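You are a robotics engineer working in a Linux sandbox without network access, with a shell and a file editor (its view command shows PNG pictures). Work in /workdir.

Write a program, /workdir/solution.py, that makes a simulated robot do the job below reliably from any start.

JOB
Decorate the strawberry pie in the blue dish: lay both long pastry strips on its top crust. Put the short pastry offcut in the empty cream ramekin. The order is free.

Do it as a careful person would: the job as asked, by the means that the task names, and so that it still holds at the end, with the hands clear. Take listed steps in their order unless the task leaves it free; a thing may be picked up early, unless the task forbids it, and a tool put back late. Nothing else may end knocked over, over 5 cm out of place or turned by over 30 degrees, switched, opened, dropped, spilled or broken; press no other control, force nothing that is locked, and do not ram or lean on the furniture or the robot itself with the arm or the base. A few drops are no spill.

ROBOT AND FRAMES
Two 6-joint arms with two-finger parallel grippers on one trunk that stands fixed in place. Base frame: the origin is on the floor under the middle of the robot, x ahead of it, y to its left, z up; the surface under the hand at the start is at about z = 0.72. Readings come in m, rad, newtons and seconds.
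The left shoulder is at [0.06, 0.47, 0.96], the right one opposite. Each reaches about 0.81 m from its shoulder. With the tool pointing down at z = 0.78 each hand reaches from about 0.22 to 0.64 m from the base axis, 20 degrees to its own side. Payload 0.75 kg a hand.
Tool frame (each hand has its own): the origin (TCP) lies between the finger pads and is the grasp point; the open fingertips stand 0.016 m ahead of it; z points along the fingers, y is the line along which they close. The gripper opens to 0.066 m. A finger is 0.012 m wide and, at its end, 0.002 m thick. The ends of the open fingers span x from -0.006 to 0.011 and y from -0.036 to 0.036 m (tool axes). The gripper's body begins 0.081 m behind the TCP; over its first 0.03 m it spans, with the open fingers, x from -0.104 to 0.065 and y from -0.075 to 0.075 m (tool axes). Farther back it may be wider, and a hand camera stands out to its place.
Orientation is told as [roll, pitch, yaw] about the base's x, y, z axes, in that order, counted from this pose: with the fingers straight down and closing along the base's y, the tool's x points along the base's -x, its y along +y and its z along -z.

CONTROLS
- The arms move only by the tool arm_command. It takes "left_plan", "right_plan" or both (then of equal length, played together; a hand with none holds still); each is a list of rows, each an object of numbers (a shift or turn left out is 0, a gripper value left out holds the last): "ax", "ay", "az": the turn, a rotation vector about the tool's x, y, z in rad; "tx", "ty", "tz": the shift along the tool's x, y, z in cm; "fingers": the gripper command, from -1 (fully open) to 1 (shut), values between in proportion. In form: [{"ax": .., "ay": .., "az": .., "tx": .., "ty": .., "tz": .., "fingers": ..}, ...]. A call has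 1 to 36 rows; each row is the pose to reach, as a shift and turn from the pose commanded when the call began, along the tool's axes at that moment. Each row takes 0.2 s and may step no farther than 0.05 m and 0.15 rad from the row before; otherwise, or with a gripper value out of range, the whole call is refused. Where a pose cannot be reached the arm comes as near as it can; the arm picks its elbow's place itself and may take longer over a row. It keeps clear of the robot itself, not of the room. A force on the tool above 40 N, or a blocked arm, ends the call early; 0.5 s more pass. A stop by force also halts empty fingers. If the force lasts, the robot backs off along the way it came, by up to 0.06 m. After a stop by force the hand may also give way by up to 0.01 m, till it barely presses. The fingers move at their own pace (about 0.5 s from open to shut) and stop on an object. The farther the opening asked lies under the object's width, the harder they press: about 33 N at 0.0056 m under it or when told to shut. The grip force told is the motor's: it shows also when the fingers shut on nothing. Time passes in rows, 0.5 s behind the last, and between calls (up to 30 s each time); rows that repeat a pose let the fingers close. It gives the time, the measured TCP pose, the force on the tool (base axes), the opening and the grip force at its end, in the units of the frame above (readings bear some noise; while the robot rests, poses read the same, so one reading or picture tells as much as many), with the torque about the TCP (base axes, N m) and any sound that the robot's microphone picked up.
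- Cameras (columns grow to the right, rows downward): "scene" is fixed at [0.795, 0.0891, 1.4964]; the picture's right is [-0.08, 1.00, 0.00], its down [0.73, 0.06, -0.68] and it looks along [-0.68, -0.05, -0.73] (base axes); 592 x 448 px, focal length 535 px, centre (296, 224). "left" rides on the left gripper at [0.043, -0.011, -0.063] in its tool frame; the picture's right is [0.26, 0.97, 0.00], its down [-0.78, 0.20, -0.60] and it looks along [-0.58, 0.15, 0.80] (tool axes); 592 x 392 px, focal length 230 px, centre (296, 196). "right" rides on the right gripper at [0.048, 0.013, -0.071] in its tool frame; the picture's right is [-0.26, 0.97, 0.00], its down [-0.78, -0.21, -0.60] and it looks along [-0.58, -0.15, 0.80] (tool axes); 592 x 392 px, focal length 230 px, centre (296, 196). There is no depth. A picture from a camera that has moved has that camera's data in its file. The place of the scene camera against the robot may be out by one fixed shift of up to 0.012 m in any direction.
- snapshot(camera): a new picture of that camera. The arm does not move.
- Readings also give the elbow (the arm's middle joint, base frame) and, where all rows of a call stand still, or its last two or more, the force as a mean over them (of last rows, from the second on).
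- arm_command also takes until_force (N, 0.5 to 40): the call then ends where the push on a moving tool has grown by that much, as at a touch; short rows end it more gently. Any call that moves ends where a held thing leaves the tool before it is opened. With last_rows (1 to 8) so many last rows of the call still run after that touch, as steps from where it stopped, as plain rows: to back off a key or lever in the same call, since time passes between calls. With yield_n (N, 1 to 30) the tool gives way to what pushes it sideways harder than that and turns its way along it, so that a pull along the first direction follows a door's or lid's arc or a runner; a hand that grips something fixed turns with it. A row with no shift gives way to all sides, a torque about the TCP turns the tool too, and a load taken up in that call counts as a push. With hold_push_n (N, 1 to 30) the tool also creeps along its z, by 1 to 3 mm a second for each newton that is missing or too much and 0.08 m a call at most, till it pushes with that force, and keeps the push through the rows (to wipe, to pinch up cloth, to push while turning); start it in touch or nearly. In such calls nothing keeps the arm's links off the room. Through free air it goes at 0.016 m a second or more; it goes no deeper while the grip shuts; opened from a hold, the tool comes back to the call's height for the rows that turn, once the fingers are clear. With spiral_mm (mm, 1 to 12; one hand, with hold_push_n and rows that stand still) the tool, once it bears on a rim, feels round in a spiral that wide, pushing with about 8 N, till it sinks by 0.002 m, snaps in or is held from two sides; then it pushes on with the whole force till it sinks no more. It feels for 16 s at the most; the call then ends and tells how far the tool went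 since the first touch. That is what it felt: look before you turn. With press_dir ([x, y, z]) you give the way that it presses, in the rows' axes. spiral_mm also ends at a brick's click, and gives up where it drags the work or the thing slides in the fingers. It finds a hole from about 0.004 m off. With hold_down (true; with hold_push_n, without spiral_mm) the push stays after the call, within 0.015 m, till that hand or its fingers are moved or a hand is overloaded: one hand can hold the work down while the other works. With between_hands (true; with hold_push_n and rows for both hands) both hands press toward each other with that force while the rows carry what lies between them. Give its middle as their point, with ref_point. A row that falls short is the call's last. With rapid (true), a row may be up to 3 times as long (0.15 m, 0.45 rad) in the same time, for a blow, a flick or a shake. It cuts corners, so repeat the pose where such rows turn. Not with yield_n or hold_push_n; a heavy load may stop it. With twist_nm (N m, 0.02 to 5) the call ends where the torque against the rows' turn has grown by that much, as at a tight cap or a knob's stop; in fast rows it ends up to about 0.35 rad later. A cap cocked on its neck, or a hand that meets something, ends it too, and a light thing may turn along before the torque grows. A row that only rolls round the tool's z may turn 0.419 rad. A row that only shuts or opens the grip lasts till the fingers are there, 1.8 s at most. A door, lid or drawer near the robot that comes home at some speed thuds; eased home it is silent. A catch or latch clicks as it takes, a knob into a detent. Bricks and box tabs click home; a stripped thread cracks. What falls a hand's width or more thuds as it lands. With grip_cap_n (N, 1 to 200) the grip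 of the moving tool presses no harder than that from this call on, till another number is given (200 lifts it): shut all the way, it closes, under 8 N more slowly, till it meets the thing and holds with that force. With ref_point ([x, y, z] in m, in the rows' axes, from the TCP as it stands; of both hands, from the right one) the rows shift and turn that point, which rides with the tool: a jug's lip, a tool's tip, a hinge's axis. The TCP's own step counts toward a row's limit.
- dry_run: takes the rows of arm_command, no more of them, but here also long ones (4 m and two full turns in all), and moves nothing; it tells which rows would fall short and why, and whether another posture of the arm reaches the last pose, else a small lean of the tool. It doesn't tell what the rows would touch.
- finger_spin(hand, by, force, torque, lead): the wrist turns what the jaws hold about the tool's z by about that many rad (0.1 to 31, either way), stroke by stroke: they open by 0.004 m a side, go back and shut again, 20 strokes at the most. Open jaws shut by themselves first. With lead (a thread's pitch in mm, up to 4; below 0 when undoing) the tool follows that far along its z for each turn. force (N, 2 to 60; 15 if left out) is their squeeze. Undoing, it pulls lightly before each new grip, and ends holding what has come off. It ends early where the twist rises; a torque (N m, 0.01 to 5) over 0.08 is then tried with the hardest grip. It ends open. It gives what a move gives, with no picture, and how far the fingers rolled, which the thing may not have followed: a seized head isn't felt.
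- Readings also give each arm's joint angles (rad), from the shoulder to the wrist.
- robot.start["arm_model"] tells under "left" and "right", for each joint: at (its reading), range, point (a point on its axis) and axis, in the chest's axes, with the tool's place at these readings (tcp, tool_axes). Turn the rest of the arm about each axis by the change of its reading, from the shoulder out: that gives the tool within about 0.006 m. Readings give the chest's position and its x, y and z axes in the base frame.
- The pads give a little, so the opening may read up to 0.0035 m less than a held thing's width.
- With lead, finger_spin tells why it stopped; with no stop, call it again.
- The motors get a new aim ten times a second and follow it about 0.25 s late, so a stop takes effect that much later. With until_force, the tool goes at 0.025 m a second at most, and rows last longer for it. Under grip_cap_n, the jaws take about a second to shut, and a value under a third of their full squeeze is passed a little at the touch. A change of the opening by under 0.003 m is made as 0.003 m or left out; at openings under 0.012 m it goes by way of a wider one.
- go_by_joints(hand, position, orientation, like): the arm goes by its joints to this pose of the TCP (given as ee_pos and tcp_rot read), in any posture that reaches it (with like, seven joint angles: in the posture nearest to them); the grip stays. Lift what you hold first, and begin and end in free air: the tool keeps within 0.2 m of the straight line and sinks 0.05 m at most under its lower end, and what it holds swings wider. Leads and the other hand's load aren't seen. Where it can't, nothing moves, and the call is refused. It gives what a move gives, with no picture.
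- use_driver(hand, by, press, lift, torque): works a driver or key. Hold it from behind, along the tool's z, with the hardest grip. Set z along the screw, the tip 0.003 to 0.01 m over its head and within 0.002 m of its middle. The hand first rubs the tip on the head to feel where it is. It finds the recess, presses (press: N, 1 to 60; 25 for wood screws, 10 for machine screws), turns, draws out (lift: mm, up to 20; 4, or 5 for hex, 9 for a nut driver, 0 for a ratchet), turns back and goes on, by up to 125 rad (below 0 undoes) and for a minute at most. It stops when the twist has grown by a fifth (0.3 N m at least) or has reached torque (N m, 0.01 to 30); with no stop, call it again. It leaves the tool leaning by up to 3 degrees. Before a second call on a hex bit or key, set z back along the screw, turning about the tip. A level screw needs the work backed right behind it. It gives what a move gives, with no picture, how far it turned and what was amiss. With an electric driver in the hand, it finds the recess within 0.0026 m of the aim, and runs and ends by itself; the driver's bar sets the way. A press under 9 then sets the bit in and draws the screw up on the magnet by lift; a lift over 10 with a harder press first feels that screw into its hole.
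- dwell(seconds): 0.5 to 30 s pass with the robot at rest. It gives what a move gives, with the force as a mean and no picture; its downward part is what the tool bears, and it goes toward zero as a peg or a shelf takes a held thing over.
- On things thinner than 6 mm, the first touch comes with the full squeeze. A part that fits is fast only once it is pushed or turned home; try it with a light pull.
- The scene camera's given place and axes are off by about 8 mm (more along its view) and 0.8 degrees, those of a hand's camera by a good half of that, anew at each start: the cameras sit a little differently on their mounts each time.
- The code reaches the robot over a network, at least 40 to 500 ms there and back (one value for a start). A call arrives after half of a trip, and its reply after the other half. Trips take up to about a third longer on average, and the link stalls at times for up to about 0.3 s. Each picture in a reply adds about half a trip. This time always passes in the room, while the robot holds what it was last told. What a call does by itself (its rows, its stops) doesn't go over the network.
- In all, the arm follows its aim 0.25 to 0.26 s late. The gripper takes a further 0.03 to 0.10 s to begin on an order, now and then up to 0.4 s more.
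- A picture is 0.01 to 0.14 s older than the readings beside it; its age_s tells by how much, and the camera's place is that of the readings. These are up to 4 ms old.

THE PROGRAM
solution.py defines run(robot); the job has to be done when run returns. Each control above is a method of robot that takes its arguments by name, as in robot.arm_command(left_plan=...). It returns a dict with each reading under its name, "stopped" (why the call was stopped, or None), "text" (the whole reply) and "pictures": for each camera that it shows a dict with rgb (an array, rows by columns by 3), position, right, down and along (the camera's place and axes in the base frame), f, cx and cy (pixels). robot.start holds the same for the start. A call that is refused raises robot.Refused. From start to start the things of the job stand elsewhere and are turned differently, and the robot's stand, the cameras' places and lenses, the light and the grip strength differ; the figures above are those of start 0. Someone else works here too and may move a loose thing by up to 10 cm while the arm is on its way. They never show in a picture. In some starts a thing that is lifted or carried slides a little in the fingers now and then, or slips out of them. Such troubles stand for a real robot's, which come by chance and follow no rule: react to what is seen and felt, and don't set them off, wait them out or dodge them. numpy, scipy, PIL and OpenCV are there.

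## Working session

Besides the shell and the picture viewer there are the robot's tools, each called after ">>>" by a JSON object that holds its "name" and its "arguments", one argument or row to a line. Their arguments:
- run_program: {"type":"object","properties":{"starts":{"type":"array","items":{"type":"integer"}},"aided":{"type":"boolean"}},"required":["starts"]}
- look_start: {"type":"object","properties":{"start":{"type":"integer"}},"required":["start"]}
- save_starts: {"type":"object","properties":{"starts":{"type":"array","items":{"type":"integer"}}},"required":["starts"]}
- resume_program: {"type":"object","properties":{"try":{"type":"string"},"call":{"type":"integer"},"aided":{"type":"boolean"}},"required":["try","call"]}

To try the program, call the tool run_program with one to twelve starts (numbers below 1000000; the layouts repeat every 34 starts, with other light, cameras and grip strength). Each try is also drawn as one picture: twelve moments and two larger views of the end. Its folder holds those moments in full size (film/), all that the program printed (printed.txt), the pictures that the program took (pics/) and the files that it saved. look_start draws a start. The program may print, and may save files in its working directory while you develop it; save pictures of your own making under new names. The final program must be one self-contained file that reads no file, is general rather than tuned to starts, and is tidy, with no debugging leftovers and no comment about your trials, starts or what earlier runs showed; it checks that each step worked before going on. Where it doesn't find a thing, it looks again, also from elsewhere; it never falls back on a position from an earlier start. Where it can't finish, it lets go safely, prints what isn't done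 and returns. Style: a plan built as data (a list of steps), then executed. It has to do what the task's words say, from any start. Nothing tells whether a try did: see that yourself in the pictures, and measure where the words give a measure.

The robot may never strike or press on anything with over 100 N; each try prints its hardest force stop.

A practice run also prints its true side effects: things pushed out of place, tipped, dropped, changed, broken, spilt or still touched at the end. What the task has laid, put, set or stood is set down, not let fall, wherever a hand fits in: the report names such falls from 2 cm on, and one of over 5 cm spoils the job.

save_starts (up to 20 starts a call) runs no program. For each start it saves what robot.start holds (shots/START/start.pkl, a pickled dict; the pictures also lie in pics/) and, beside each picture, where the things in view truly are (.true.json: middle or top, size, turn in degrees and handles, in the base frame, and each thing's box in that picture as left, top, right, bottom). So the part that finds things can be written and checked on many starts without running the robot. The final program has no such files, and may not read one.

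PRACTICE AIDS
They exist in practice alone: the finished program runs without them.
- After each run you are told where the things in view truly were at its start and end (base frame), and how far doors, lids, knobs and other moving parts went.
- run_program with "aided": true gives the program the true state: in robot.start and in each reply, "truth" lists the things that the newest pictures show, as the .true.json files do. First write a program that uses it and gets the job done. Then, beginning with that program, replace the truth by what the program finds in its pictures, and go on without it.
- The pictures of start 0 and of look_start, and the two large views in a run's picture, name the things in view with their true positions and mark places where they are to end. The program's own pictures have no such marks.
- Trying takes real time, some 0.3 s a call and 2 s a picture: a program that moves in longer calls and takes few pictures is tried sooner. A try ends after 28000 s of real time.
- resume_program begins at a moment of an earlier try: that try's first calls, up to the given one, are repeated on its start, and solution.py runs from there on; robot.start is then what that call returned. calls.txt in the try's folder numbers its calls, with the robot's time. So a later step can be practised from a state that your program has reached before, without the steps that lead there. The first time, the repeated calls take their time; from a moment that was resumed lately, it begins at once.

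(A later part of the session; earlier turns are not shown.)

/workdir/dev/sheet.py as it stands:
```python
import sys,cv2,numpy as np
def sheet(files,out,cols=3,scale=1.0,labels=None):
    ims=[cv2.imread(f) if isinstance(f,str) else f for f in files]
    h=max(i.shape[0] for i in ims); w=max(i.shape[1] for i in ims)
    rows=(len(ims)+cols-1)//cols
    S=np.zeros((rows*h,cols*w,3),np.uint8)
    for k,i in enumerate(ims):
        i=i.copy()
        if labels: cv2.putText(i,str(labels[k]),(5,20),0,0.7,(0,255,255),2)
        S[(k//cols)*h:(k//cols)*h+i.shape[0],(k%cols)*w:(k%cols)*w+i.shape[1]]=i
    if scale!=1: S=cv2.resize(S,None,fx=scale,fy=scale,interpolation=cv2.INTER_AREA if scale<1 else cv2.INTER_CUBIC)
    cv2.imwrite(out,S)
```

View /workdir/dev/view/a.png

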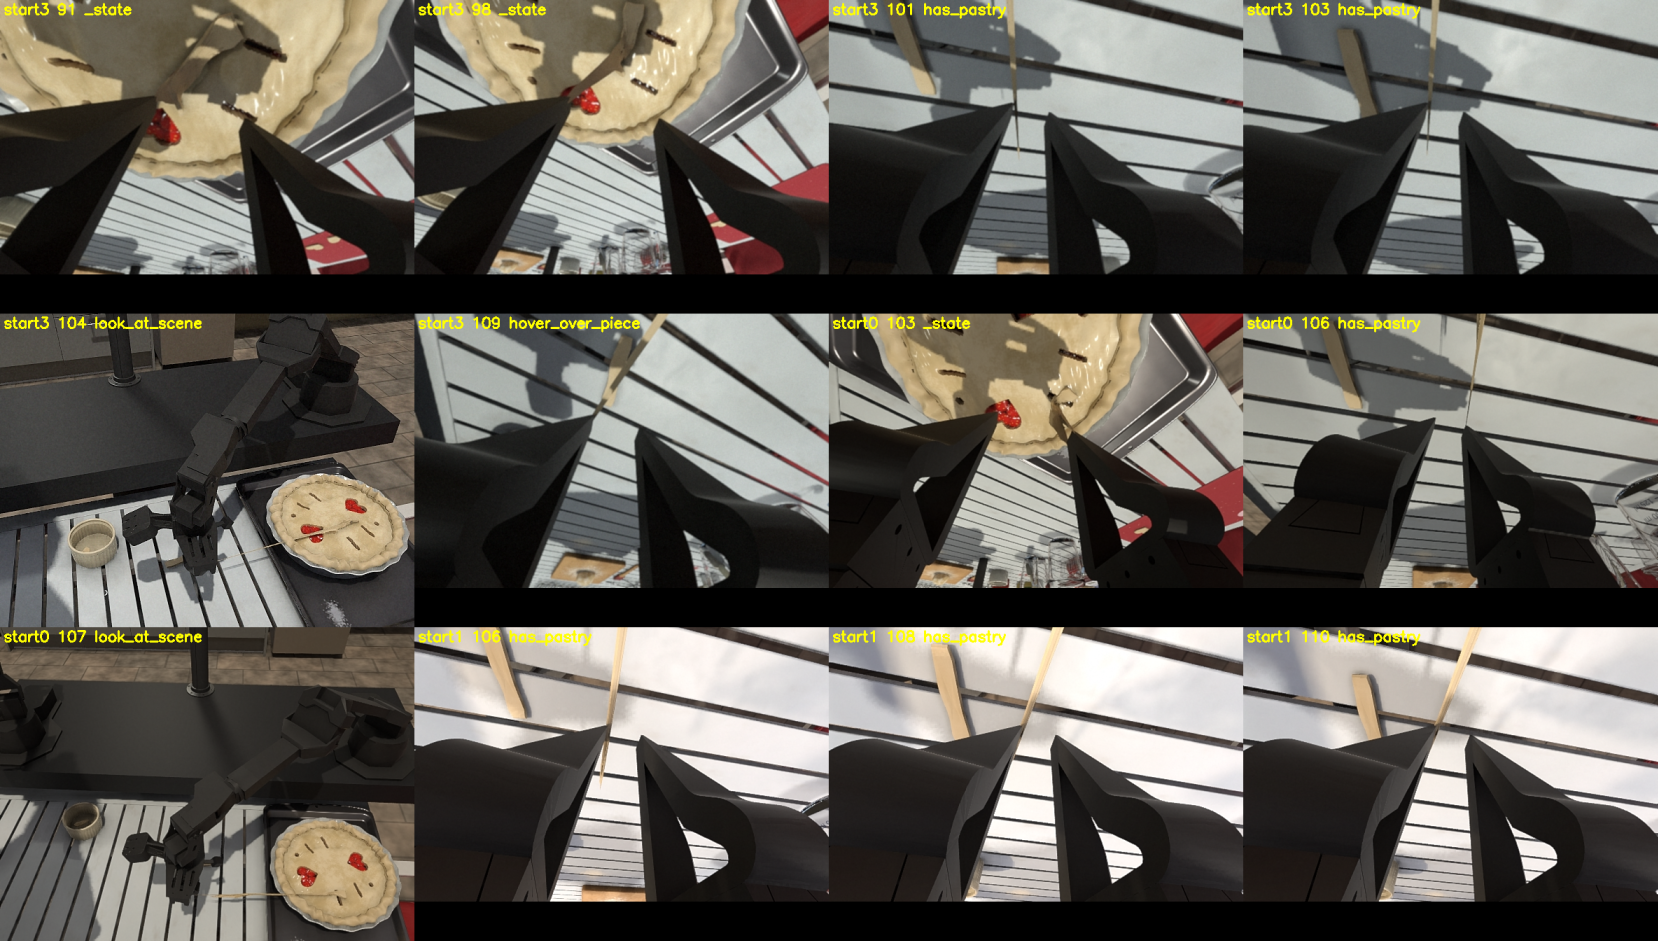

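```bash
cd /workdir && cat > dev/ends.py <<'EOF'
import sys,glob,os
sys.path.insert(0,'/workdir/dev')
from lg import *
ims,labs=[],[]
for d in sorted(glob.glob(f'/workdir/runs/{sys.argv[1]}_start*'),key=lambda d:int(d.split('start')[1])):
    if len(sys.argv)>2 and d.split('start')[1] not in sys.argv[2:]: continue
    f=sorted(glob.glob(d+'/pics/*scene.png'))[-1]; im=cv2.imread(f)
    ims.append(im[190:448,40:592]); labs.append(d.split('start')[1])
sheet(ims,'/workdir/dev/view/a.png',3,1,labs)
EOF
python3 dev/ends.py 049; python3 dev/lg.py 049_start1 truth 60 104 | grep -v offcut | grep -v '0.349, 0.028'
```

```text
61 straddle/hover_over_piece strip [0.449, 0.035, 0.722] top 0.724 sides [62. 14.]
66 straddle/hover_over_piece strip [0.449, 0.035, 0.722] top 0.724 sides [62. 14.]
69 g/straddle strip [0.449, 0.035, 0.722] top 0.724 sides [62. 14.]
78 pinch/look_at_scene strip [0.449, 0.035, 0.722] top 0.724 sides [62. 14.]
87 carry/look_at_scene strip [0.412, 0.254, 0.792] top 0.845 sides [ 14. 169.]
88 lay_in_goal/line_up strip [0.411, 0.253, 0.791] top 0.845 sides [ 14. 169.]
89 _sd/_state strip [0.411, 0.253, 0.791] top 0.845 sides [ 14. 169.]
99 _pre/_state strip [0.406, 0.246, 0.785] top 0.818 sides [ 14. 130.]
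```

View /workdir/dev/view/a.png

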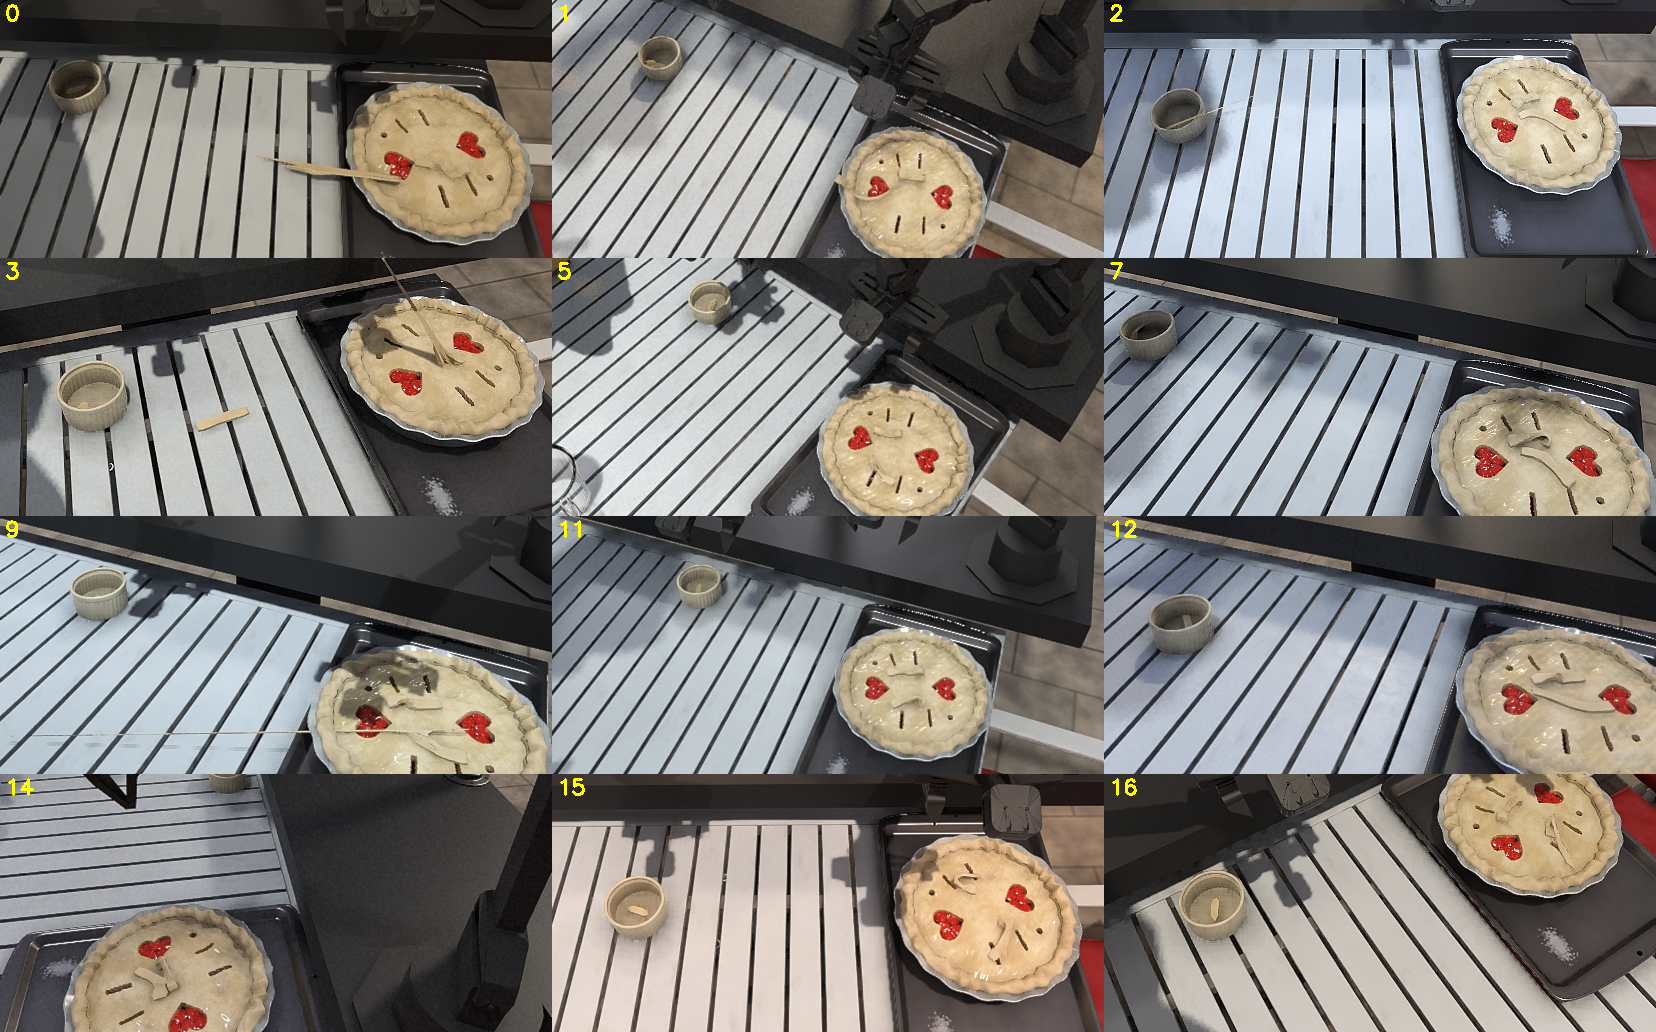

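```bash
cd /workdir && wc -l dev/src/*.py && cat dev/src/c_job.py
```

```text
  356 dev/src/a_see.py
  236 dev/src/b_arm.py
   51 dev/src/bench.py
   79 dev/src/bn.py
  394 dev/src/c_job.py
    5 dev/src/m.py
   36 dev/src/probe.py
   16 dev/src/v1.py
   23 dev/src/v2.py
   13 dev/src/v3.py
    7 dev/src/v4.py
    8 dev/src/v5.py
   10 dev/src/v6.py
    9 dev/src/v7.py
   25 dev/src/v8.py
   19 dev/src/w1.py
   19 dev/src/w10.py
   23 dev/src/w11.py
   17 dev/src/w12.py
   26 dev/src/w13.py
   38 dev/src/w14.py
   43 dev/src/w15.py
   37 dev/src/w16.py
   20 dev/src/w2.py
   14 dev/src/w3.py
    5 dev/src/w4.py
    6 dev/src/w5.py
   32 dev/src/w6.py
   16 dev/src/w7.py
   14 dev/src/w8.py
   21 dev/src/w9.py
   54 dev/src/x1.py
    7 dev/src/x1a.py
   58 dev/src/x2.py
    3 dev/src/x2a.py
   62 dev/src/x3.py
    3 dev/src/x3a.py
   13 dev/src/x4.py
   21 dev/src/z_dev.py
 1839 total


# ---------------------------------------------------------------------------------------- steps

GOALS = {"offcut": RAMEKIN, "strip": PIE}
WANTED = {"offcut": 1, "strip": 2}
DELIVERY = ("pinch", "carry_to_goal", "lay_in_goal")
ROUNDS, SETBACKS_PER_PIECE, RELEASE_TRIES = 14, 4, 3
# Where the left hand looks for what the scene camera does not show; the right hand mirrors it.
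LOOKOUTS = np.array([[0.28, 0.14, TABLE + 0.2], [0.28, 0.42, TABLE + 0.2], [0.45, 0.2, TABLE + 0.2]])
HOVER_HEIGHTS = (0.11, 0.04)
APPROACH_OPENING = 0.026
PINCH_OFFSETS = (0.005, 0.014)  # from a strip's middle, in turn, so that a second try bites fresh pastry
UNLOAD = 0.005
SQUEEZE = 0.25  # of the pastry's width; a harder pinch frays it and makes it cling
LEAST_SQUEEZE = 0.0028
LANES = (0.03, -0.03, 0.0, 0.06, -0.06)  # beside the middle of the pie, one for each strip set down
SWAY_HEIGHTS = (0.035, 0.05, 0.07, 0.095)
# A hanging strip is drawn out flat as it comes down. Each waypoint is (distance from its place,
# height), and grows by LAYING_GROWTH times the pinch's offset from the strip's middle.
LAYING_PATH = np.array([[0.010, 0.041], [-0.001, 0.025], [0.0, 0.016]])
LAYING_GROWTH = np.array([[2.0, 1.45], [1.1, 0.55], [0.0, 0.0]])
UPRIGHT = Stance(0.0, 0.0)


@dataclass(frozen=True)
class Step:
    """One entry of the plan: a method of Job, the hand, and the piece as it lies or is to lie."""
    action: str
    hand: str
    piece: Piece


@dataclass(frozen=True)
class Load:
    """What a hand holds: the piece and the scene as they were, and how far off its middle it is pinched."""
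    piece: Piece
    scene: View
    offset: float


def laying_path(xy, floor, stance, offset):
    """Return the waypoints that lay a strip with its middle at a place, the longer end first."""
    back, height = (LAYING_PATH + abs(offset) * LAYING_GROWTH).T
    return np.column_stack([xy + np.outer(offset - np.sign(offset) * back, direction(stance.heading)), floor + height])


def count_near(piece, others):
    return sum(distance(piece.xy, other.xy) < 0.035 for other in others)


class Job:
    def __init__(self, robot):
        self.robot = robot
        self.arms = {hand: Arm(robot, hand) for hand in SHOULDERS}
        self.scene = View(robot.start["pictures"]["scene"])
        self.vessels = {}
        self.loose = []
        self.pinched = []
        self.laid = dict.fromkeys(WANTED, 0)
        self.setbacks = dict.fromkeys(WANTED, 0)
        self.lanes = list(LANES)
        self.lane_heading = None

    # ---- surveying

    def look_at_scene(self):
        self.scene = View(self.robot.snapshot(camera="scene")["pictures"]["scene"])
        return self.scene

    def take_in(self, view, area, least_score):
        """Add to the map what a view shows within an area and the map still lacks."""
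        for vessel in {PIE, RAMEKIN} - set(self.vessels):
            xy = find_vessel(view, vessel, area, least_score)
            if xy is not None:
                self.vessels[vessel] = xy
        taken = [(xy, vessel.radius + 0.01) for vessel, xy in self.vessels.items()]
        taken += [(piece.xy, 0.055) for piece in self.loose]
        self.loose += [piece for piece in find_pieces(view, area, 0.001)
                       if piece.clear and all(distance(piece.xy, xy) > radius for xy, radius in taken)]

    def map_is_complete(self):
        missing = sum(WANTED.values()) - sum(self.laid.values())
        return missing == 0 or len(self.vessels) == 2 and len(self.loose) >= missing

    def survey(self):
        """Map the vessels and the loose pastry; the hands look about if something is missing."""
        for arm in self.arms.values():
            arm.travel(arm.home, UPRIGHT, opening=FULL_OPENING)
        strips = [piece for piece in self.loose if piece.kind == "strip"]
        self.vessels, self.loose = {}, []
        self.take_in(self.look_at_scene(), WORK_AREA, 0.45)
        for lookout in LOOKOUTS:
            for hand, arm in self.arms.items():
                if not self.map_is_complete():
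                    self.clear_way_for(hand)
                    arm.travel(lookout * np.sign(SHOULDERS[hand]), UPRIGHT)
                    self.take_in(arm.look(), around(arm.tip[:2] + [0.1, 0], 0.24), 0.6)
        self.name_pieces(strips)

    def name_pieces(self, known_strips):
        """Tell the offcut from the strips, and take back the count of any piece that lies loose."""
        largest = sorted(self.loose, key=lambda piece: piece.area)[-sum(WANTED.values()):]
        self.loose = sorted(largest, key=lambda piece: count_near(piece, known_strips) > 0)
        if self.loose:
            signs = (self.loose[0].small, not self.laid["offcut"], len(self.loose) > WANTED["strip"] - self.laid["strip"])
            kinds = ["offcut"] * int(sum(signs) >= 2) + ["strip"] * WANTED["strip"]
            self.loose = [replace(piece, kind=kind) for piece, kind in zip(self.loose, kinds)]
        for kind, wanted in WANTED.items():
            self.laid[kind] = min(self.laid[kind], wanted - sum(piece.kind == kind for piece in self.loose))

    # ---- planning

    def plan(self):
        pieces = [piece for piece in self.loose if self.setbacks[piece.kind] < SETBACKS_PER_PIECE * WANTED[piece.kind]]
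        return [step for piece in sorted(pieces, key=lambda piece: self.setbacks[piece.kind]) for step in self.route(piece)]

    def route(self, piece):
        """Return the easiest steps that take a piece to its goal, or none if there is no way."""
        goal = GOALS[piece.kind]
        if goal not in self.vessels:
            return []
        taking = {hand: gripping_stance(hand, piece, self.vessels).strain for hand in self.arms}
        laying = {hand: best_stance(hand, at_height(self.vessels[goal], goal.floor), self.vessels).strain
                  for hand in self.arms}
        hand = min(self.arms, key=lambda hand: taking[hand] + laying[hand])
        if np.isfinite(taking[hand] + laying[hand]):
            return [Step(action, hand, piece) for action in DELIVERY]
        giver, taker = min(taking, key=taking.get), min(laying, key=laying.get)
        passed = self.passing_place(piece, giver, taker) if np.isfinite(taking[giver] + laying[taker]) else None
        if passed is None:
            return []
        return [Step("pinch", giver, piece), Step("carry_across", giver, passed), Step("lay_on_table", giver, passed),
                *(Step(action, taker, passed) for action in DELIVERY)]

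    def passing_place(self, piece, giver, taker):
        """Find how to lay a piece on the bare table so that both hands reach it."""
        spots = find_bare_table(self.scene, piece.xy, 0.004)
        farther = np.maximum(*(distance(spots, shoulder[:2]) for shoulder in SHOULDERS.values()))
        options = [replace(piece, xy=xy, angle=angle)
                   for xy in spots[np.argsort(farther)[:120:6]] for angle in HEADINGS[:len(HEADINGS) // 2]]
        costs = [self.laying_stance(giver, option).strain + gripping_stance(taker, option, self.vessels).strain
                 for option in options]
        return options[np.argmin(costs)] if np.isfinite(costs).any() else None

    def laying_stance(self, hand, piece):
        return best_stance(hand, at_height(piece.xy, TABLE), self.vessels, [piece.angle, piece.angle + np.pi])

    # ---- acting

    def execute(self, step):
        try:
            self.clear_way_for(step.hand)
            getattr(self, step.action)(self.arms[step.hand], step.piece)
        except Setback:
            self.setbacks[step.piece.kind] += 1
            raise

    def clear_way_for(self, hand):
        for other, arm in self.arms.items():
            if other != hand and distance(arm.tip, PARKING[other]) > 0.03:
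                arm.travel(PARKING[other], UPRIGHT)

    def put_back_loads(self):
        """Lay whatever the hands still hold on the table; tell if they are empty then."""
        for arm in 2 * list(self.arms.values()):
            try:
                if arm.load:
                    self.lay_on_table(arm, arm.load.piece)
            except (Setback, self.robot.Refused) as setback:
                print(f"Setback: {setback}.")
        return not any(arm.load for arm in self.arms.values())

    # ---- taking a piece

    def see_piece(self, view, piece, within):
        """Find a piece again: one of its size within that distance, or else any right at its place."""
        def unlike(other):
            return other.small != (piece.kind == "offcut")

        found = [other for other in find_pieces(view, around(piece.xy, within + 0.06), 0.0007)
                 if distance(other.xy, piece.xy) < (min(within, 0.035) if unlike(other) or not other.clear else within)]
        best = min(found, key=lambda other: distance(other.xy, piece.xy) + 0.1 * unlike(other), default=None)
        return best and replace(best, kind=piece.kind)

    def hover_over_piece(self, arm, piece):
        """Come down over a piece by stages, finding it anew each time; return it and the last view."""
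        stage = 0
        for _ in range(7):
            stance = gripping_stance(arm.hand, piece, self.vessels)
            if not np.isfinite(stance.strain):
                raise Setback(f"the {piece.kind} is out of the {arm.hand} hand's reach")
            height = HOVER_HEIGHTS[stage]
            tip = at_height(piece.xy - (height * np.tan(stance.lean) + 0.01) * direction(stance.heading), TABLE + height)
            if stage == 0 or abs(stance.heading - arm.stance.heading) > 0.6:
                arm.travel(tip, stance, opening=APPROACH_OPENING)
            else:
                arm.move(tip, stance, 0.006)
            view = arm.look()
            if stage == 0 and RAMEKIN in self.vessels:
                self.see_vessel(view, RAMEKIN, least_score=0.6)  # the gripper's body has to stay clear of it
            seen = self.see_piece(view, piece, 0.145)
            if seen is None and stage == 0:
                break
            steady = seen is not None and distance(seen.xy, piece.xy) < (0.025 if stage else 0.06)
            piece = seen or piece
            if steady and stage:
                return piece, view
            stage = int(steady)
        raise Setback(f"the {piece.kind} is not where it was")

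    def pinch(self, arm, piece):
        """Pinch a piece across its width, a little tighter with a leaning hand."""
        piece, offset, width = self.straddle(arm, piece)
        slant = min(abs(arm.stance.lean - LEVEL_LEAN) / 0.15, 1.0)
        scene = self.look_at_scene()
        arm.squeeze(max(width - max(SQUEEZE * width, LEAST_SQUEEZE) - 0.0015 * slant, 0.005))
        self.pinched.append(piece)
        arm.load = Load(piece, scene, offset)

    def straddle(self, arm, piece):
        """Stand the fingers on the table on both sides of a piece.

        Returns the piece as last seen, how far ahead of its middle they stand, and its width there.
        """
        piece, view = self.hover_over_piece(arm, piece)
        ahead = direction(arm.stance.heading)
        offset = 0.0
        if piece.kind == "strip":
            # Just off the middle, so that one end hangs lower, and away from the gap under it.
            offsets = spread(0.016, 0.001)
            gap = offsets[room_from_gaps(view, piece.xy + offsets[:, None] * ahead).argmin()]
            offset = -np.copysign(PINCH_OFFSETS[count_near(piece, self.pinched) % len(PINCH_OFFSETS)], gap)
        spot = piece.xy + (offset + 0.005 * np.sin(arm.stance.lean)) * ahead
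        arm.move(at_height(spot, TABLE + 0.016), within=0.005, pace=0.015)
        close_up = self.see_piece(arm.look(level=False), piece, 0.02) or piece
        spot, width = close_up.section(spot, arm.stance.heading)
        if not arm.lower(spot, TABLE - 0.012) or arm.tip[2] > TABLE + 0.012:
            raise Setback("the fingers did not come to rest on the table")
        arm.command(UNLOAD * UP)  # only takes the weight off the fingers, as the joints are soft
        return piece, offset, width

    # ---- carrying it

    def carry_to_goal(self, arm, piece):
        vessel = GOALS[piece.kind]
        xy, stance = self.place_in(arm, vessel)
        if arm.load.offset:
            tip = laying_path(xy, vessel.floor, stance, arm.load.offset)[0]
        else:
            tip = at_height(xy, vessel.hover)
        self.carry(arm, tip, stance)

    def carry_across(self, arm, piece):
        self.carry(arm, at_height(piece.xy, BARE_TABLE.hover), self.laying_stance(arm.hand, piece))

    def carry(self, arm, tip, stance):
        """Carry the load to a place, and see that it has come along."""
        piece = arm.load.piece
        arm.swing(tip, stance)
        left_behind = any(other.clear and distance(other.xy, piece.xy) < 0.05
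                          for other in find_pieces(self.look_at_scene(), around(piece.xy, 0.11), 0.001))
        if left_behind and self.is_empty(arm):
            raise Setback(f"the {piece.kind} did not come up")

    def is_empty(self, arm):
        """Check that the fingers are empty, low over the bare table where the load lay."""
        piece = arm.load.piece
        stance = gripping_stance(arm.hand, piece, self.vessels)
        arm.travel(at_height(piece.xy, BARE_TABLE.hover), stance, opening=0.02 if arm.opening > 0.025 else None)
        if arm.has_pastry():
            return False
        arm.load = None
        return True

    # ---- laying it down

    def see_vessel(self, view, vessel, least_score=0.45):
        """Find a vessel again near its last place; tell if it was there."""
        xy = find_vessel(view, vessel, around(self.vessels[vessel], 0.14), least_score)
        if xy is not None:
            self.vessels[vessel] = xy
        return xy is not None

    def line_up(self, arm, vessel):
        """Close in by sight on the place in a vessel that the next piece gets, and return that place."""
        for _ in range(10):
            low = arm.tip[2] < vessel.rim + 0.025
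            from_hand = self.see_vessel(arm.look(level=vessel is RAMEKIN and not low), vessel)
            if not from_hand and not self.see_vessel(self.look_at_scene(), vessel) and arm.tip[2] > TRAVEL_HEIGHT - 0.015:
                raise Setback(f"the {vessel.name} is not where it was")
            xy, stance = self.place_in(arm, vessel)
            off = distance(xy, arm.tip[:2])
            if not from_hand:
                arm.travel(at_height(xy, TRAVEL_HEIGHT), stance)
            elif off > 0.06:
                arm.travel(at_height(xy, vessel.hover), stance)
            elif vessel is PIE or low and off < 0.01:
                return xy
            else:
                arm.move(at_height(xy, vessel.rim + 0.014), stance, 0.006, 0.025)
        raise Setback(f"the {arm.hand} hand did not get over the {vessel.name}")

    def place_in(self, arm, vessel):
        """Return the place and the stance for the next piece; the strips lie side by side."""
        xy, headings = self.vessels[vessel], HEADINGS
        if vessel is PIE:
            if self.lane_heading is None:
                self.lane_heading = self.easiest_stance(arm, at_height(xy, vessel.floor), headings).heading
            xy = xy + self.lanes[0] * direction(self.lane_heading + np.pi / 2)
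            headings = self.lane_heading + np.array([0, np.pi])
        return xy, self.easiest_stance(arm, at_height(xy, vessel.floor), headings)

    def easiest_stance(self, arm, tip, headings):
        stance = best_stance(arm.hand, tip, self.vessels, headings, (wrap(headings - arm.stance.heading) / 1.5) ** 2)
        if not np.isfinite(stance.strain):
            raise Setback(f"the {arm.hand} hand does not reach {np.round(tip, 2)}")
        return stance

    def lay_in_goal(self, arm, piece):
        """Set the load down in its goal till it leaves the fingers, and see that it lies there."""
        vessel, before = GOALS[piece.kind], arm.load.scene
        for _ in range(RELEASE_TRIES):
            xy = self.line_up(arm, vessel)
            self.set_down(arm, xy, vessel)
            if self.is_empty(arm):
                break
        else:
            raise Setback(f"the {piece.kind} clings to the fingers")
        if vessel is PIE:
            self.lanes.append(self.lanes.pop(0))
            arrived = shows_on_pie(before, self.look_at_scene(), xy)
        else:
            xy = self.line_up(arm, vessel)
            arrived = shows_in_ramekin(arm.look(level=False), xy)
        if not arrived:
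            raise Setback(f"the {piece.kind} does not show at the {vessel.name}")
        self.laid[piece.kind] += 1

    def lay_on_table(self, arm, piece):
        """Lay the load on the middle of a slat, as near as can be to how the piece is to lie."""
        arm.load = replace(arm.load, piece=piece)
        for _ in range(RELEASE_TRIES):
            if distance(arm.tip[:2], piece.xy) > 0.05 or arm.tip[2] < BARE_TABLE.hover - 0.02:
                arm.travel(at_height(piece.xy, BARE_TABLE.hover), self.laying_stance(arm.hand, piece))
            places = cells_of(around(piece.xy, 0.028), 0.002).reshape(-1, 2)
            xy = places[(room_from_gaps(arm.look(), places) - 0.2 * distance(places, piece.xy)).argmax()]
            self.set_down(arm, xy, BARE_TABLE)
            if self.is_empty(arm):
                return
        raise Setback(f"the {piece.kind} clings to the fingers")

    def set_down(self, arm, xy, vessel):
        """Lower the load till it lies on a vessel's floor or on the table, and work free of it."""
        floor = vessel.floor
        ahead, offset = direction(arm.stance.heading), arm.load.offset
        spot = xy + offset * ahead
        if offset:
            first, *others = laying_path(xy, floor, arm.stance, offset)
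            arm.move(first, within=0.006, pace=0.02)
            for waypoint in others:
                arm.command(waypoint - arm.tip, pace=0.006)
        elif vessel is BARE_TABLE:
            arm.move(at_height(spot, floor + 0.03), within=0.006, pace=0.02)
        arm.lower(spot, floor + 0.006 + 0.005 * abs(np.sin(arm.stance.lean)))
        if arm.tip[2] > floor + 0.025:
            raise Setback("the fingers were held up on their way down")
        arm.set_opening(vessel.release)
        heights = np.maximum(floor + np.array(SWAY_HEIGHTS), vessel.rim + 0.012)
        for low, high in zip(heights, heights[1:]):
            arm.move(at_height(spot, low), within=0.006, pace=0.01)
            arm.sway(vessel.sway, high - low)

    def report(self):
        for kind, wanted in WANTED.items():
            if self.laid[kind] < wanted:
                print(f"Not done: {wanted - self.laid[kind]} of {wanted} {kind}(s) not placed at the {GOALS[kind].name}.")


def run(robot):
    job = Job(robot)
    for rounds_left in reversed(range(ROUNDS + 1)):
        try:
            job.survey()
            plan = job.plan() if rounds_left else []
            if not plan:
                break
            for step in plan:
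                job.execute(step)
        except (Setback, robot.Refused) as setback:
            print(f"Setback: {setback}.")
            if not job.put_back_loads():
                break
    job.report()
```

```bash
cd /workdir && cat dev/src/b_arm.py
```

```text
# ------------------------------------------------------------------------------------- reaching

SHOULDERS = {"left": np.array([0.06, 0.47, 0.96]), "right": np.array([0.06, -0.47, 0.96])}
PARKING = {"left": np.array([0.27, 0.40, 0.97]), "right": np.array([0.27, -0.40, 0.97])}
PLATFORM_FRONT, PLATFORM_TOP = 0.18, 0.833
EASY_REACH, FULL_REACH = 0.545, 0.592
LEVEL_LEAN = 0.03  # the finger ends are level at this lean
# In the tool's axes: the wrist, and the outermost corners of the gripper's body.
WRIST = np.array([0.0, 0.0, -0.2])
BODY = np.array([[x, side * y, z] for side in (-1, 1) for x, y, z in (
    (0.03, 0.075, -0.075), (-0.03, 0.075, -0.075), (0.065, 0.025, -0.07), (-0.12, 0.025, -0.081))])
HEADINGS = np.radians(np.arange(0, 360, 10))
LEANS = np.radians(np.arange(-22, 47, 2))
LIFT_OFF = (0.015, 0.04, 0.075, 0.11)  # row by row, gathering speed


@dataclass(frozen=True)
class Stance:
    """How a hand stands: the fingers close across the heading and lean forward along it."""
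    heading: float
    lean: float
    strain: float = 0.0


def tool_axes(heading, lean):
    angles = np.stack(np.broadcast_arrays(np.negative(lean), heading), axis=-1)
    return Rotation.from_euler("yz", angles).as_matrix() @ POINTING_DOWN


def bearing(hand, xy):
    offset = np.asarray(xy)[..., :2] - SHOULDERS[hand][:2]
    return np.arctan2(offset[..., 1], offset[..., 0])


def strain(hand, tip, headings, leans, vessels):
    """Rate how hard stances are at a place: 0 is easy, infinite is out of reach or in collision."""
    axes = tool_axes(headings, leans)
    reach = distance(tip + axes @ (WRIST - TIP), SHOULDERS[hand])
    roll = abs(wrap(headings - bearing(hand, tip)))
    body = tip + (BODY - TIP) @ axes.transpose(0, 2, 1)
    room = np.minimum(body[..., 2] - TABLE, np.maximum(body[..., 0] - PLATFORM_FRONT, body[..., 2] - PLATFORM_TOP))
    for vessel, xy in vessels.items():
        room = np.minimum(room, np.maximum(distance(body[..., :2], xy) - vessel.radius - 0.015,
                                           body[..., 2] - vessel.rim - 0.013))
    room = room.min(axis=1)
    slant = abs(leans - LEVEL_LEAN)  # even a slight one leaves the pinch to the fingers' corners
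    cost = (np.maximum(reach - EASY_REACH, 0) / 0.03) ** 2 + 3 * np.tanh(slant / 0.1) + (slant / 0.25) ** 2 \
        + (roll / 2) ** 2 + (np.maximum(0.03 - room, 0) / 0.01) ** 2
    return np.where((reach < FULL_REACH) & (room > 0.004) & (roll < 2.6), cost, np.inf)


def best_stance(hand, tip, vessels, headings=HEADINGS, penalties=0.0):
    """Choose the easiest stance at a place from among some headings, each with its penalty."""
    index, leans = grid(np.arange(len(headings)), LEANS).reshape(-1, 2).T
    headings, penalties = (np.broadcast_to(values, len(headings))[index.astype(int)] for values in (headings, penalties))
    costs = strain(hand, tip, headings, leans, vessels) + penalties
    best, outward = costs.argmin(), bearing(hand, tip)
    return Stance(outward + wrap(headings[best] - outward), leans[best], costs[best])


def gripping_stance(hand, piece, vessels):
    """Choose the stance for taking a piece across its width; the short offcut allows some skew."""
    skews = np.radians([-20, -10, 0, 10, 20] if piece.kind == "offcut" else [0])
    headings = np.concatenate([piece.angle + skews, piece.angle + np.pi + skews])
    return best_stance(hand, at_height(piece.xy, TABLE), vessels, headings, np.tile((skews / 0.2) ** 2, 2))


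def grip_row(opening):
    return {"fingers": float(1 - 2 * opening / FULL_OPENING)}


class Setback(Exception):
    """A step did not work, so the table has to be surveyed again."""


class Arm:
    """One arm with its hand and camera. The joints are soft, so every move goes by the readings."""

    def __init__(self, robot, hand):
        self.robot, self.hand = robot, hand
        self.reading = robot.start
        self.error = np.eye(3)
        self.stance = Stance(0.0, 0.0)
        self.home = self.tip
        self.load = None
        shift, quality = fit_camera_mount(View(robot.start["pictures"][hand]), self.tcp, self.axes, self.opening)
        self.mount = shift if quality > 0.35 else np.zeros(3)
        self.look(robot.start["pictures"][hand])

    @property
    def tcp(self):
        return np.array(self.reading[f"{self.hand}_ee_pos"])

    @property
    def read_axes(self):
        return Rotation.from_euler("xyz", self.reading[f"{self.hand}_tcp_rot"]).as_matrix() @ POINTING_DOWN

    @property
    def axes(self):
        """The tool's true axes: the read ones, with the error that the camera has shown."""
        return self.read_axes @ self.error

    @property
    def tip(self):
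        return self.tcp + self.axes @ TIP

    @property
    def opening(self):
        return self.reading[f"{self.hand}_gripper_width"]

    def look(self, picture=None, level=True):
        """Take a picture, and level both it and the tool's axes by the table where that shows."""
        view = View(picture or self.robot.snapshot(camera=self.hand)["pictures"][self.hand])
        view.position += self.read_axes @ self.mount
        view.swing(self.axes @ self.read_axes.T, self.tcp)
        tilt = fit_table_tilt(view) if level else None
        if tilt is not None:
            error = self.read_axes.T @ tilt @ self.axes
            if np.linalg.norm(turn_vector(error)) < 0.16:
                self.error = error
                view.swing(tilt, self.tcp)
        return view

    def play(self, rows):
        """Run rows; soft pastry comes and goes in the grip's sense, so only other stops count."""
        self.reading = self.robot.arm_command(**{f"{self.hand}_plan": rows})
        if self.reading["stopped"] and "left the tool" not in self.reading["stopped"]:
            raise Setback(f"the {self.hand} hand ran into something")

    def row(self, shift, twist=(0, 0, 0), opening=None):
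        """Write a shift (base axes) and a turn (tool axes) of the aim as a row."""
        values = np.r_[100 * self.read_axes.T @ shift, twist].tolist()
        return dict(zip(("tx", "ty", "tz", "ax", "ay", "az"), values), **({} if opening is None else grip_row(opening)))

    def command(self, shift, twist=np.zeros(3), pace=0.03, opening=None):
        """Shift and turn the aim by at most `pace` in each row."""
        count = max(1, np.linalg.norm(shift) / pace, np.linalg.norm(twist) / min(0.14, 5 * pace))
        count = min(int(np.ceil(count)), 36)
        self.play([self.row(share * shift, share * twist, opening) for share in np.arange(1, count + 1) / count])

    def move(self, tip, stance=None, within=0.01, pace=0.03, opening=None):
        """Take the finger ends straight to a place, and make up for what the soft joints leave."""
        stance = stance or self.stance
        if abs(stance.heading - self.stance.heading) > 2.4:
            halfway = Stance((stance.heading + self.stance.heading) / 2, (stance.lean + self.stance.lean) / 2)
            self.move((tip + self.tip) / 2, halfway, 0.05, pace, opening)
        self.stance = stance
        axes = tool_axes(stance.heading, stance.lean)
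        for _ in range(4):
            twist = self.error @ turn_vector(self.axes.T @ axes)
            if distance(tip, self.tip) < within and np.linalg.norm(twist) < 0.02 + 2 * within:
                return
            self.command(tip - axes @ TIP - self.tcp, twist, pace, opening)
        if distance(tip, self.tip) > within + 0.02:
            raise Setback(f"the {self.hand} hand did not get to {np.round(tip, 2)}")

    def rise(self, height, pace=0.03):
        """Draw the hand back along its fingers, but no more than upward, to at least that height."""
        gain = height - self.tip[2]
        if gain > 0.015:
            back = min(gain, 0.08) * np.tan(self.stance.lean) * direction(self.stance.heading)
            self.move(at_height(self.tip[:2] - back, height), within=0.015, pace=pace)

    def travel(self, tip, stance, pace=0.03, opening=None):
        """Go to a place over the top of everything that stands on the table."""
        self.rise(TRAVEL_HEIGHT, pace)
        if distance(tip[:2], self.tip[:2]) > 0.04 or abs(stance.heading - self.stance.heading) > 0.3:
            self.move(at_height(tip[:2], max(tip[2], TRAVEL_HEIGHT)), stance, 0.025, pace, opening)
        self.move(tip, stance, pace=pace, opening=opening)

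    def swing(self, tip, stance):
        """Lift a load and carry it to a place in one go, as pastry draws out while it hangs."""
        start, top = self.tip, TRAVEL_HEIGHT - self.tip[2]
        shift = tip - start
        twist = self.error @ turn_vector(self.axes.T @ tool_axes(stance.heading, stance.lean))
        lifts = [lift for lift in LIFT_OFF if lift < top]
        count = int(np.ceil(max(3, np.linalg.norm(shift[:2]) / 0.042, np.linalg.norm(twist) / 0.13)))
        if abs(stance.heading - self.stance.heading) < 2.4 and count < 30:
            heights = np.r_[np.full(count - 2, top), np.linspace(top, max(shift[2], top - 0.05), 3)[1:]]
            heights[0] = min(top, max(lifts, default=0.0) + 0.025)
            shares = np.arange(1, count + 1) / count
            self.play([self.row(lift * UP) for lift in lifts]
                      + [self.row(at_height(share * shift[:2], height), share * twist) for share, height in zip(shares, heights)])
            if not self.reading["stopped"]:
                self.stance = stance
                return
        self.travel(tip, stance, pace=0.045)

    def lower(self, xy, height):
        """Creep down over a place, to a height or till the fingers are held up; tell if they were."""
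        axes = tool_axes(self.stance.heading, self.stance.lean)
        stalls = 0
        for _ in range(40):
            before = self.tip
            if before[2] < height + 0.0015:
                break
            sideways = np.clip(0.7 * (xy - before[:2]), -0.004, 0.004) * (stalls == 0)
            down = np.clip(0.6 * (before[2] - max(height, TABLE + 0.003)), 0.002, 0.01)
            self.command(np.r_[sideways, -down], 0.3 * self.error @ turn_vector(self.axes.T @ axes))
            stalls = stalls + 1 if before[2] - self.tip[2] < 0.0005 else 0
            if stalls >= (2 if self.tip[2] < max(height, TABLE) + 0.007 else 8):
                return True
        return False

    def set_opening(self, opening):
        for _ in range(2):
            if abs(self.opening - opening) > 0.002:
                self.play([grip_row(opening)] * 2)

    def squeeze(self, opening):
        """Close on pastry, and hold still till the fingers read the same twice; they hunt at its touch."""
        self.play([grip_row(opening)])
        for _ in range(4):
            before = self.opening
            self.play([{}])
            if abs(self.opening - before) < 0.001 and abs(self.opening - opening) < 0.002:
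                return

    def sway(self, reach, rise):
        """Swing the hand from side to side as it rises, which pulls off pastry that clings to a finger."""
        sides = (1, 1, -1, -1) * 8 + (0,)
        self.play([self.row(side * reach * self.read_axes[:, 1] + height * UP)
                   for side, height in zip(sides, np.linspace(0, rise, len(sides)))])

    def has_pastry(self):
        """Tell if pastry hangs at the fingers; it has to show against three patches of the table."""
        pastry = True
        for shift in (None, 0.03 * direction(self.stance.heading + np.pi / 2), 0.02 * direction(self.stance.heading)):
            if shift is not None:
                self.command(at_height(-shift, 0.0), pace=0.015)
            pastry = pastry & pastry_at_fingers(self.look(level=False), self.tcp, self.axes)
            if pastry.sum() < 12:
                return False
        return True
```

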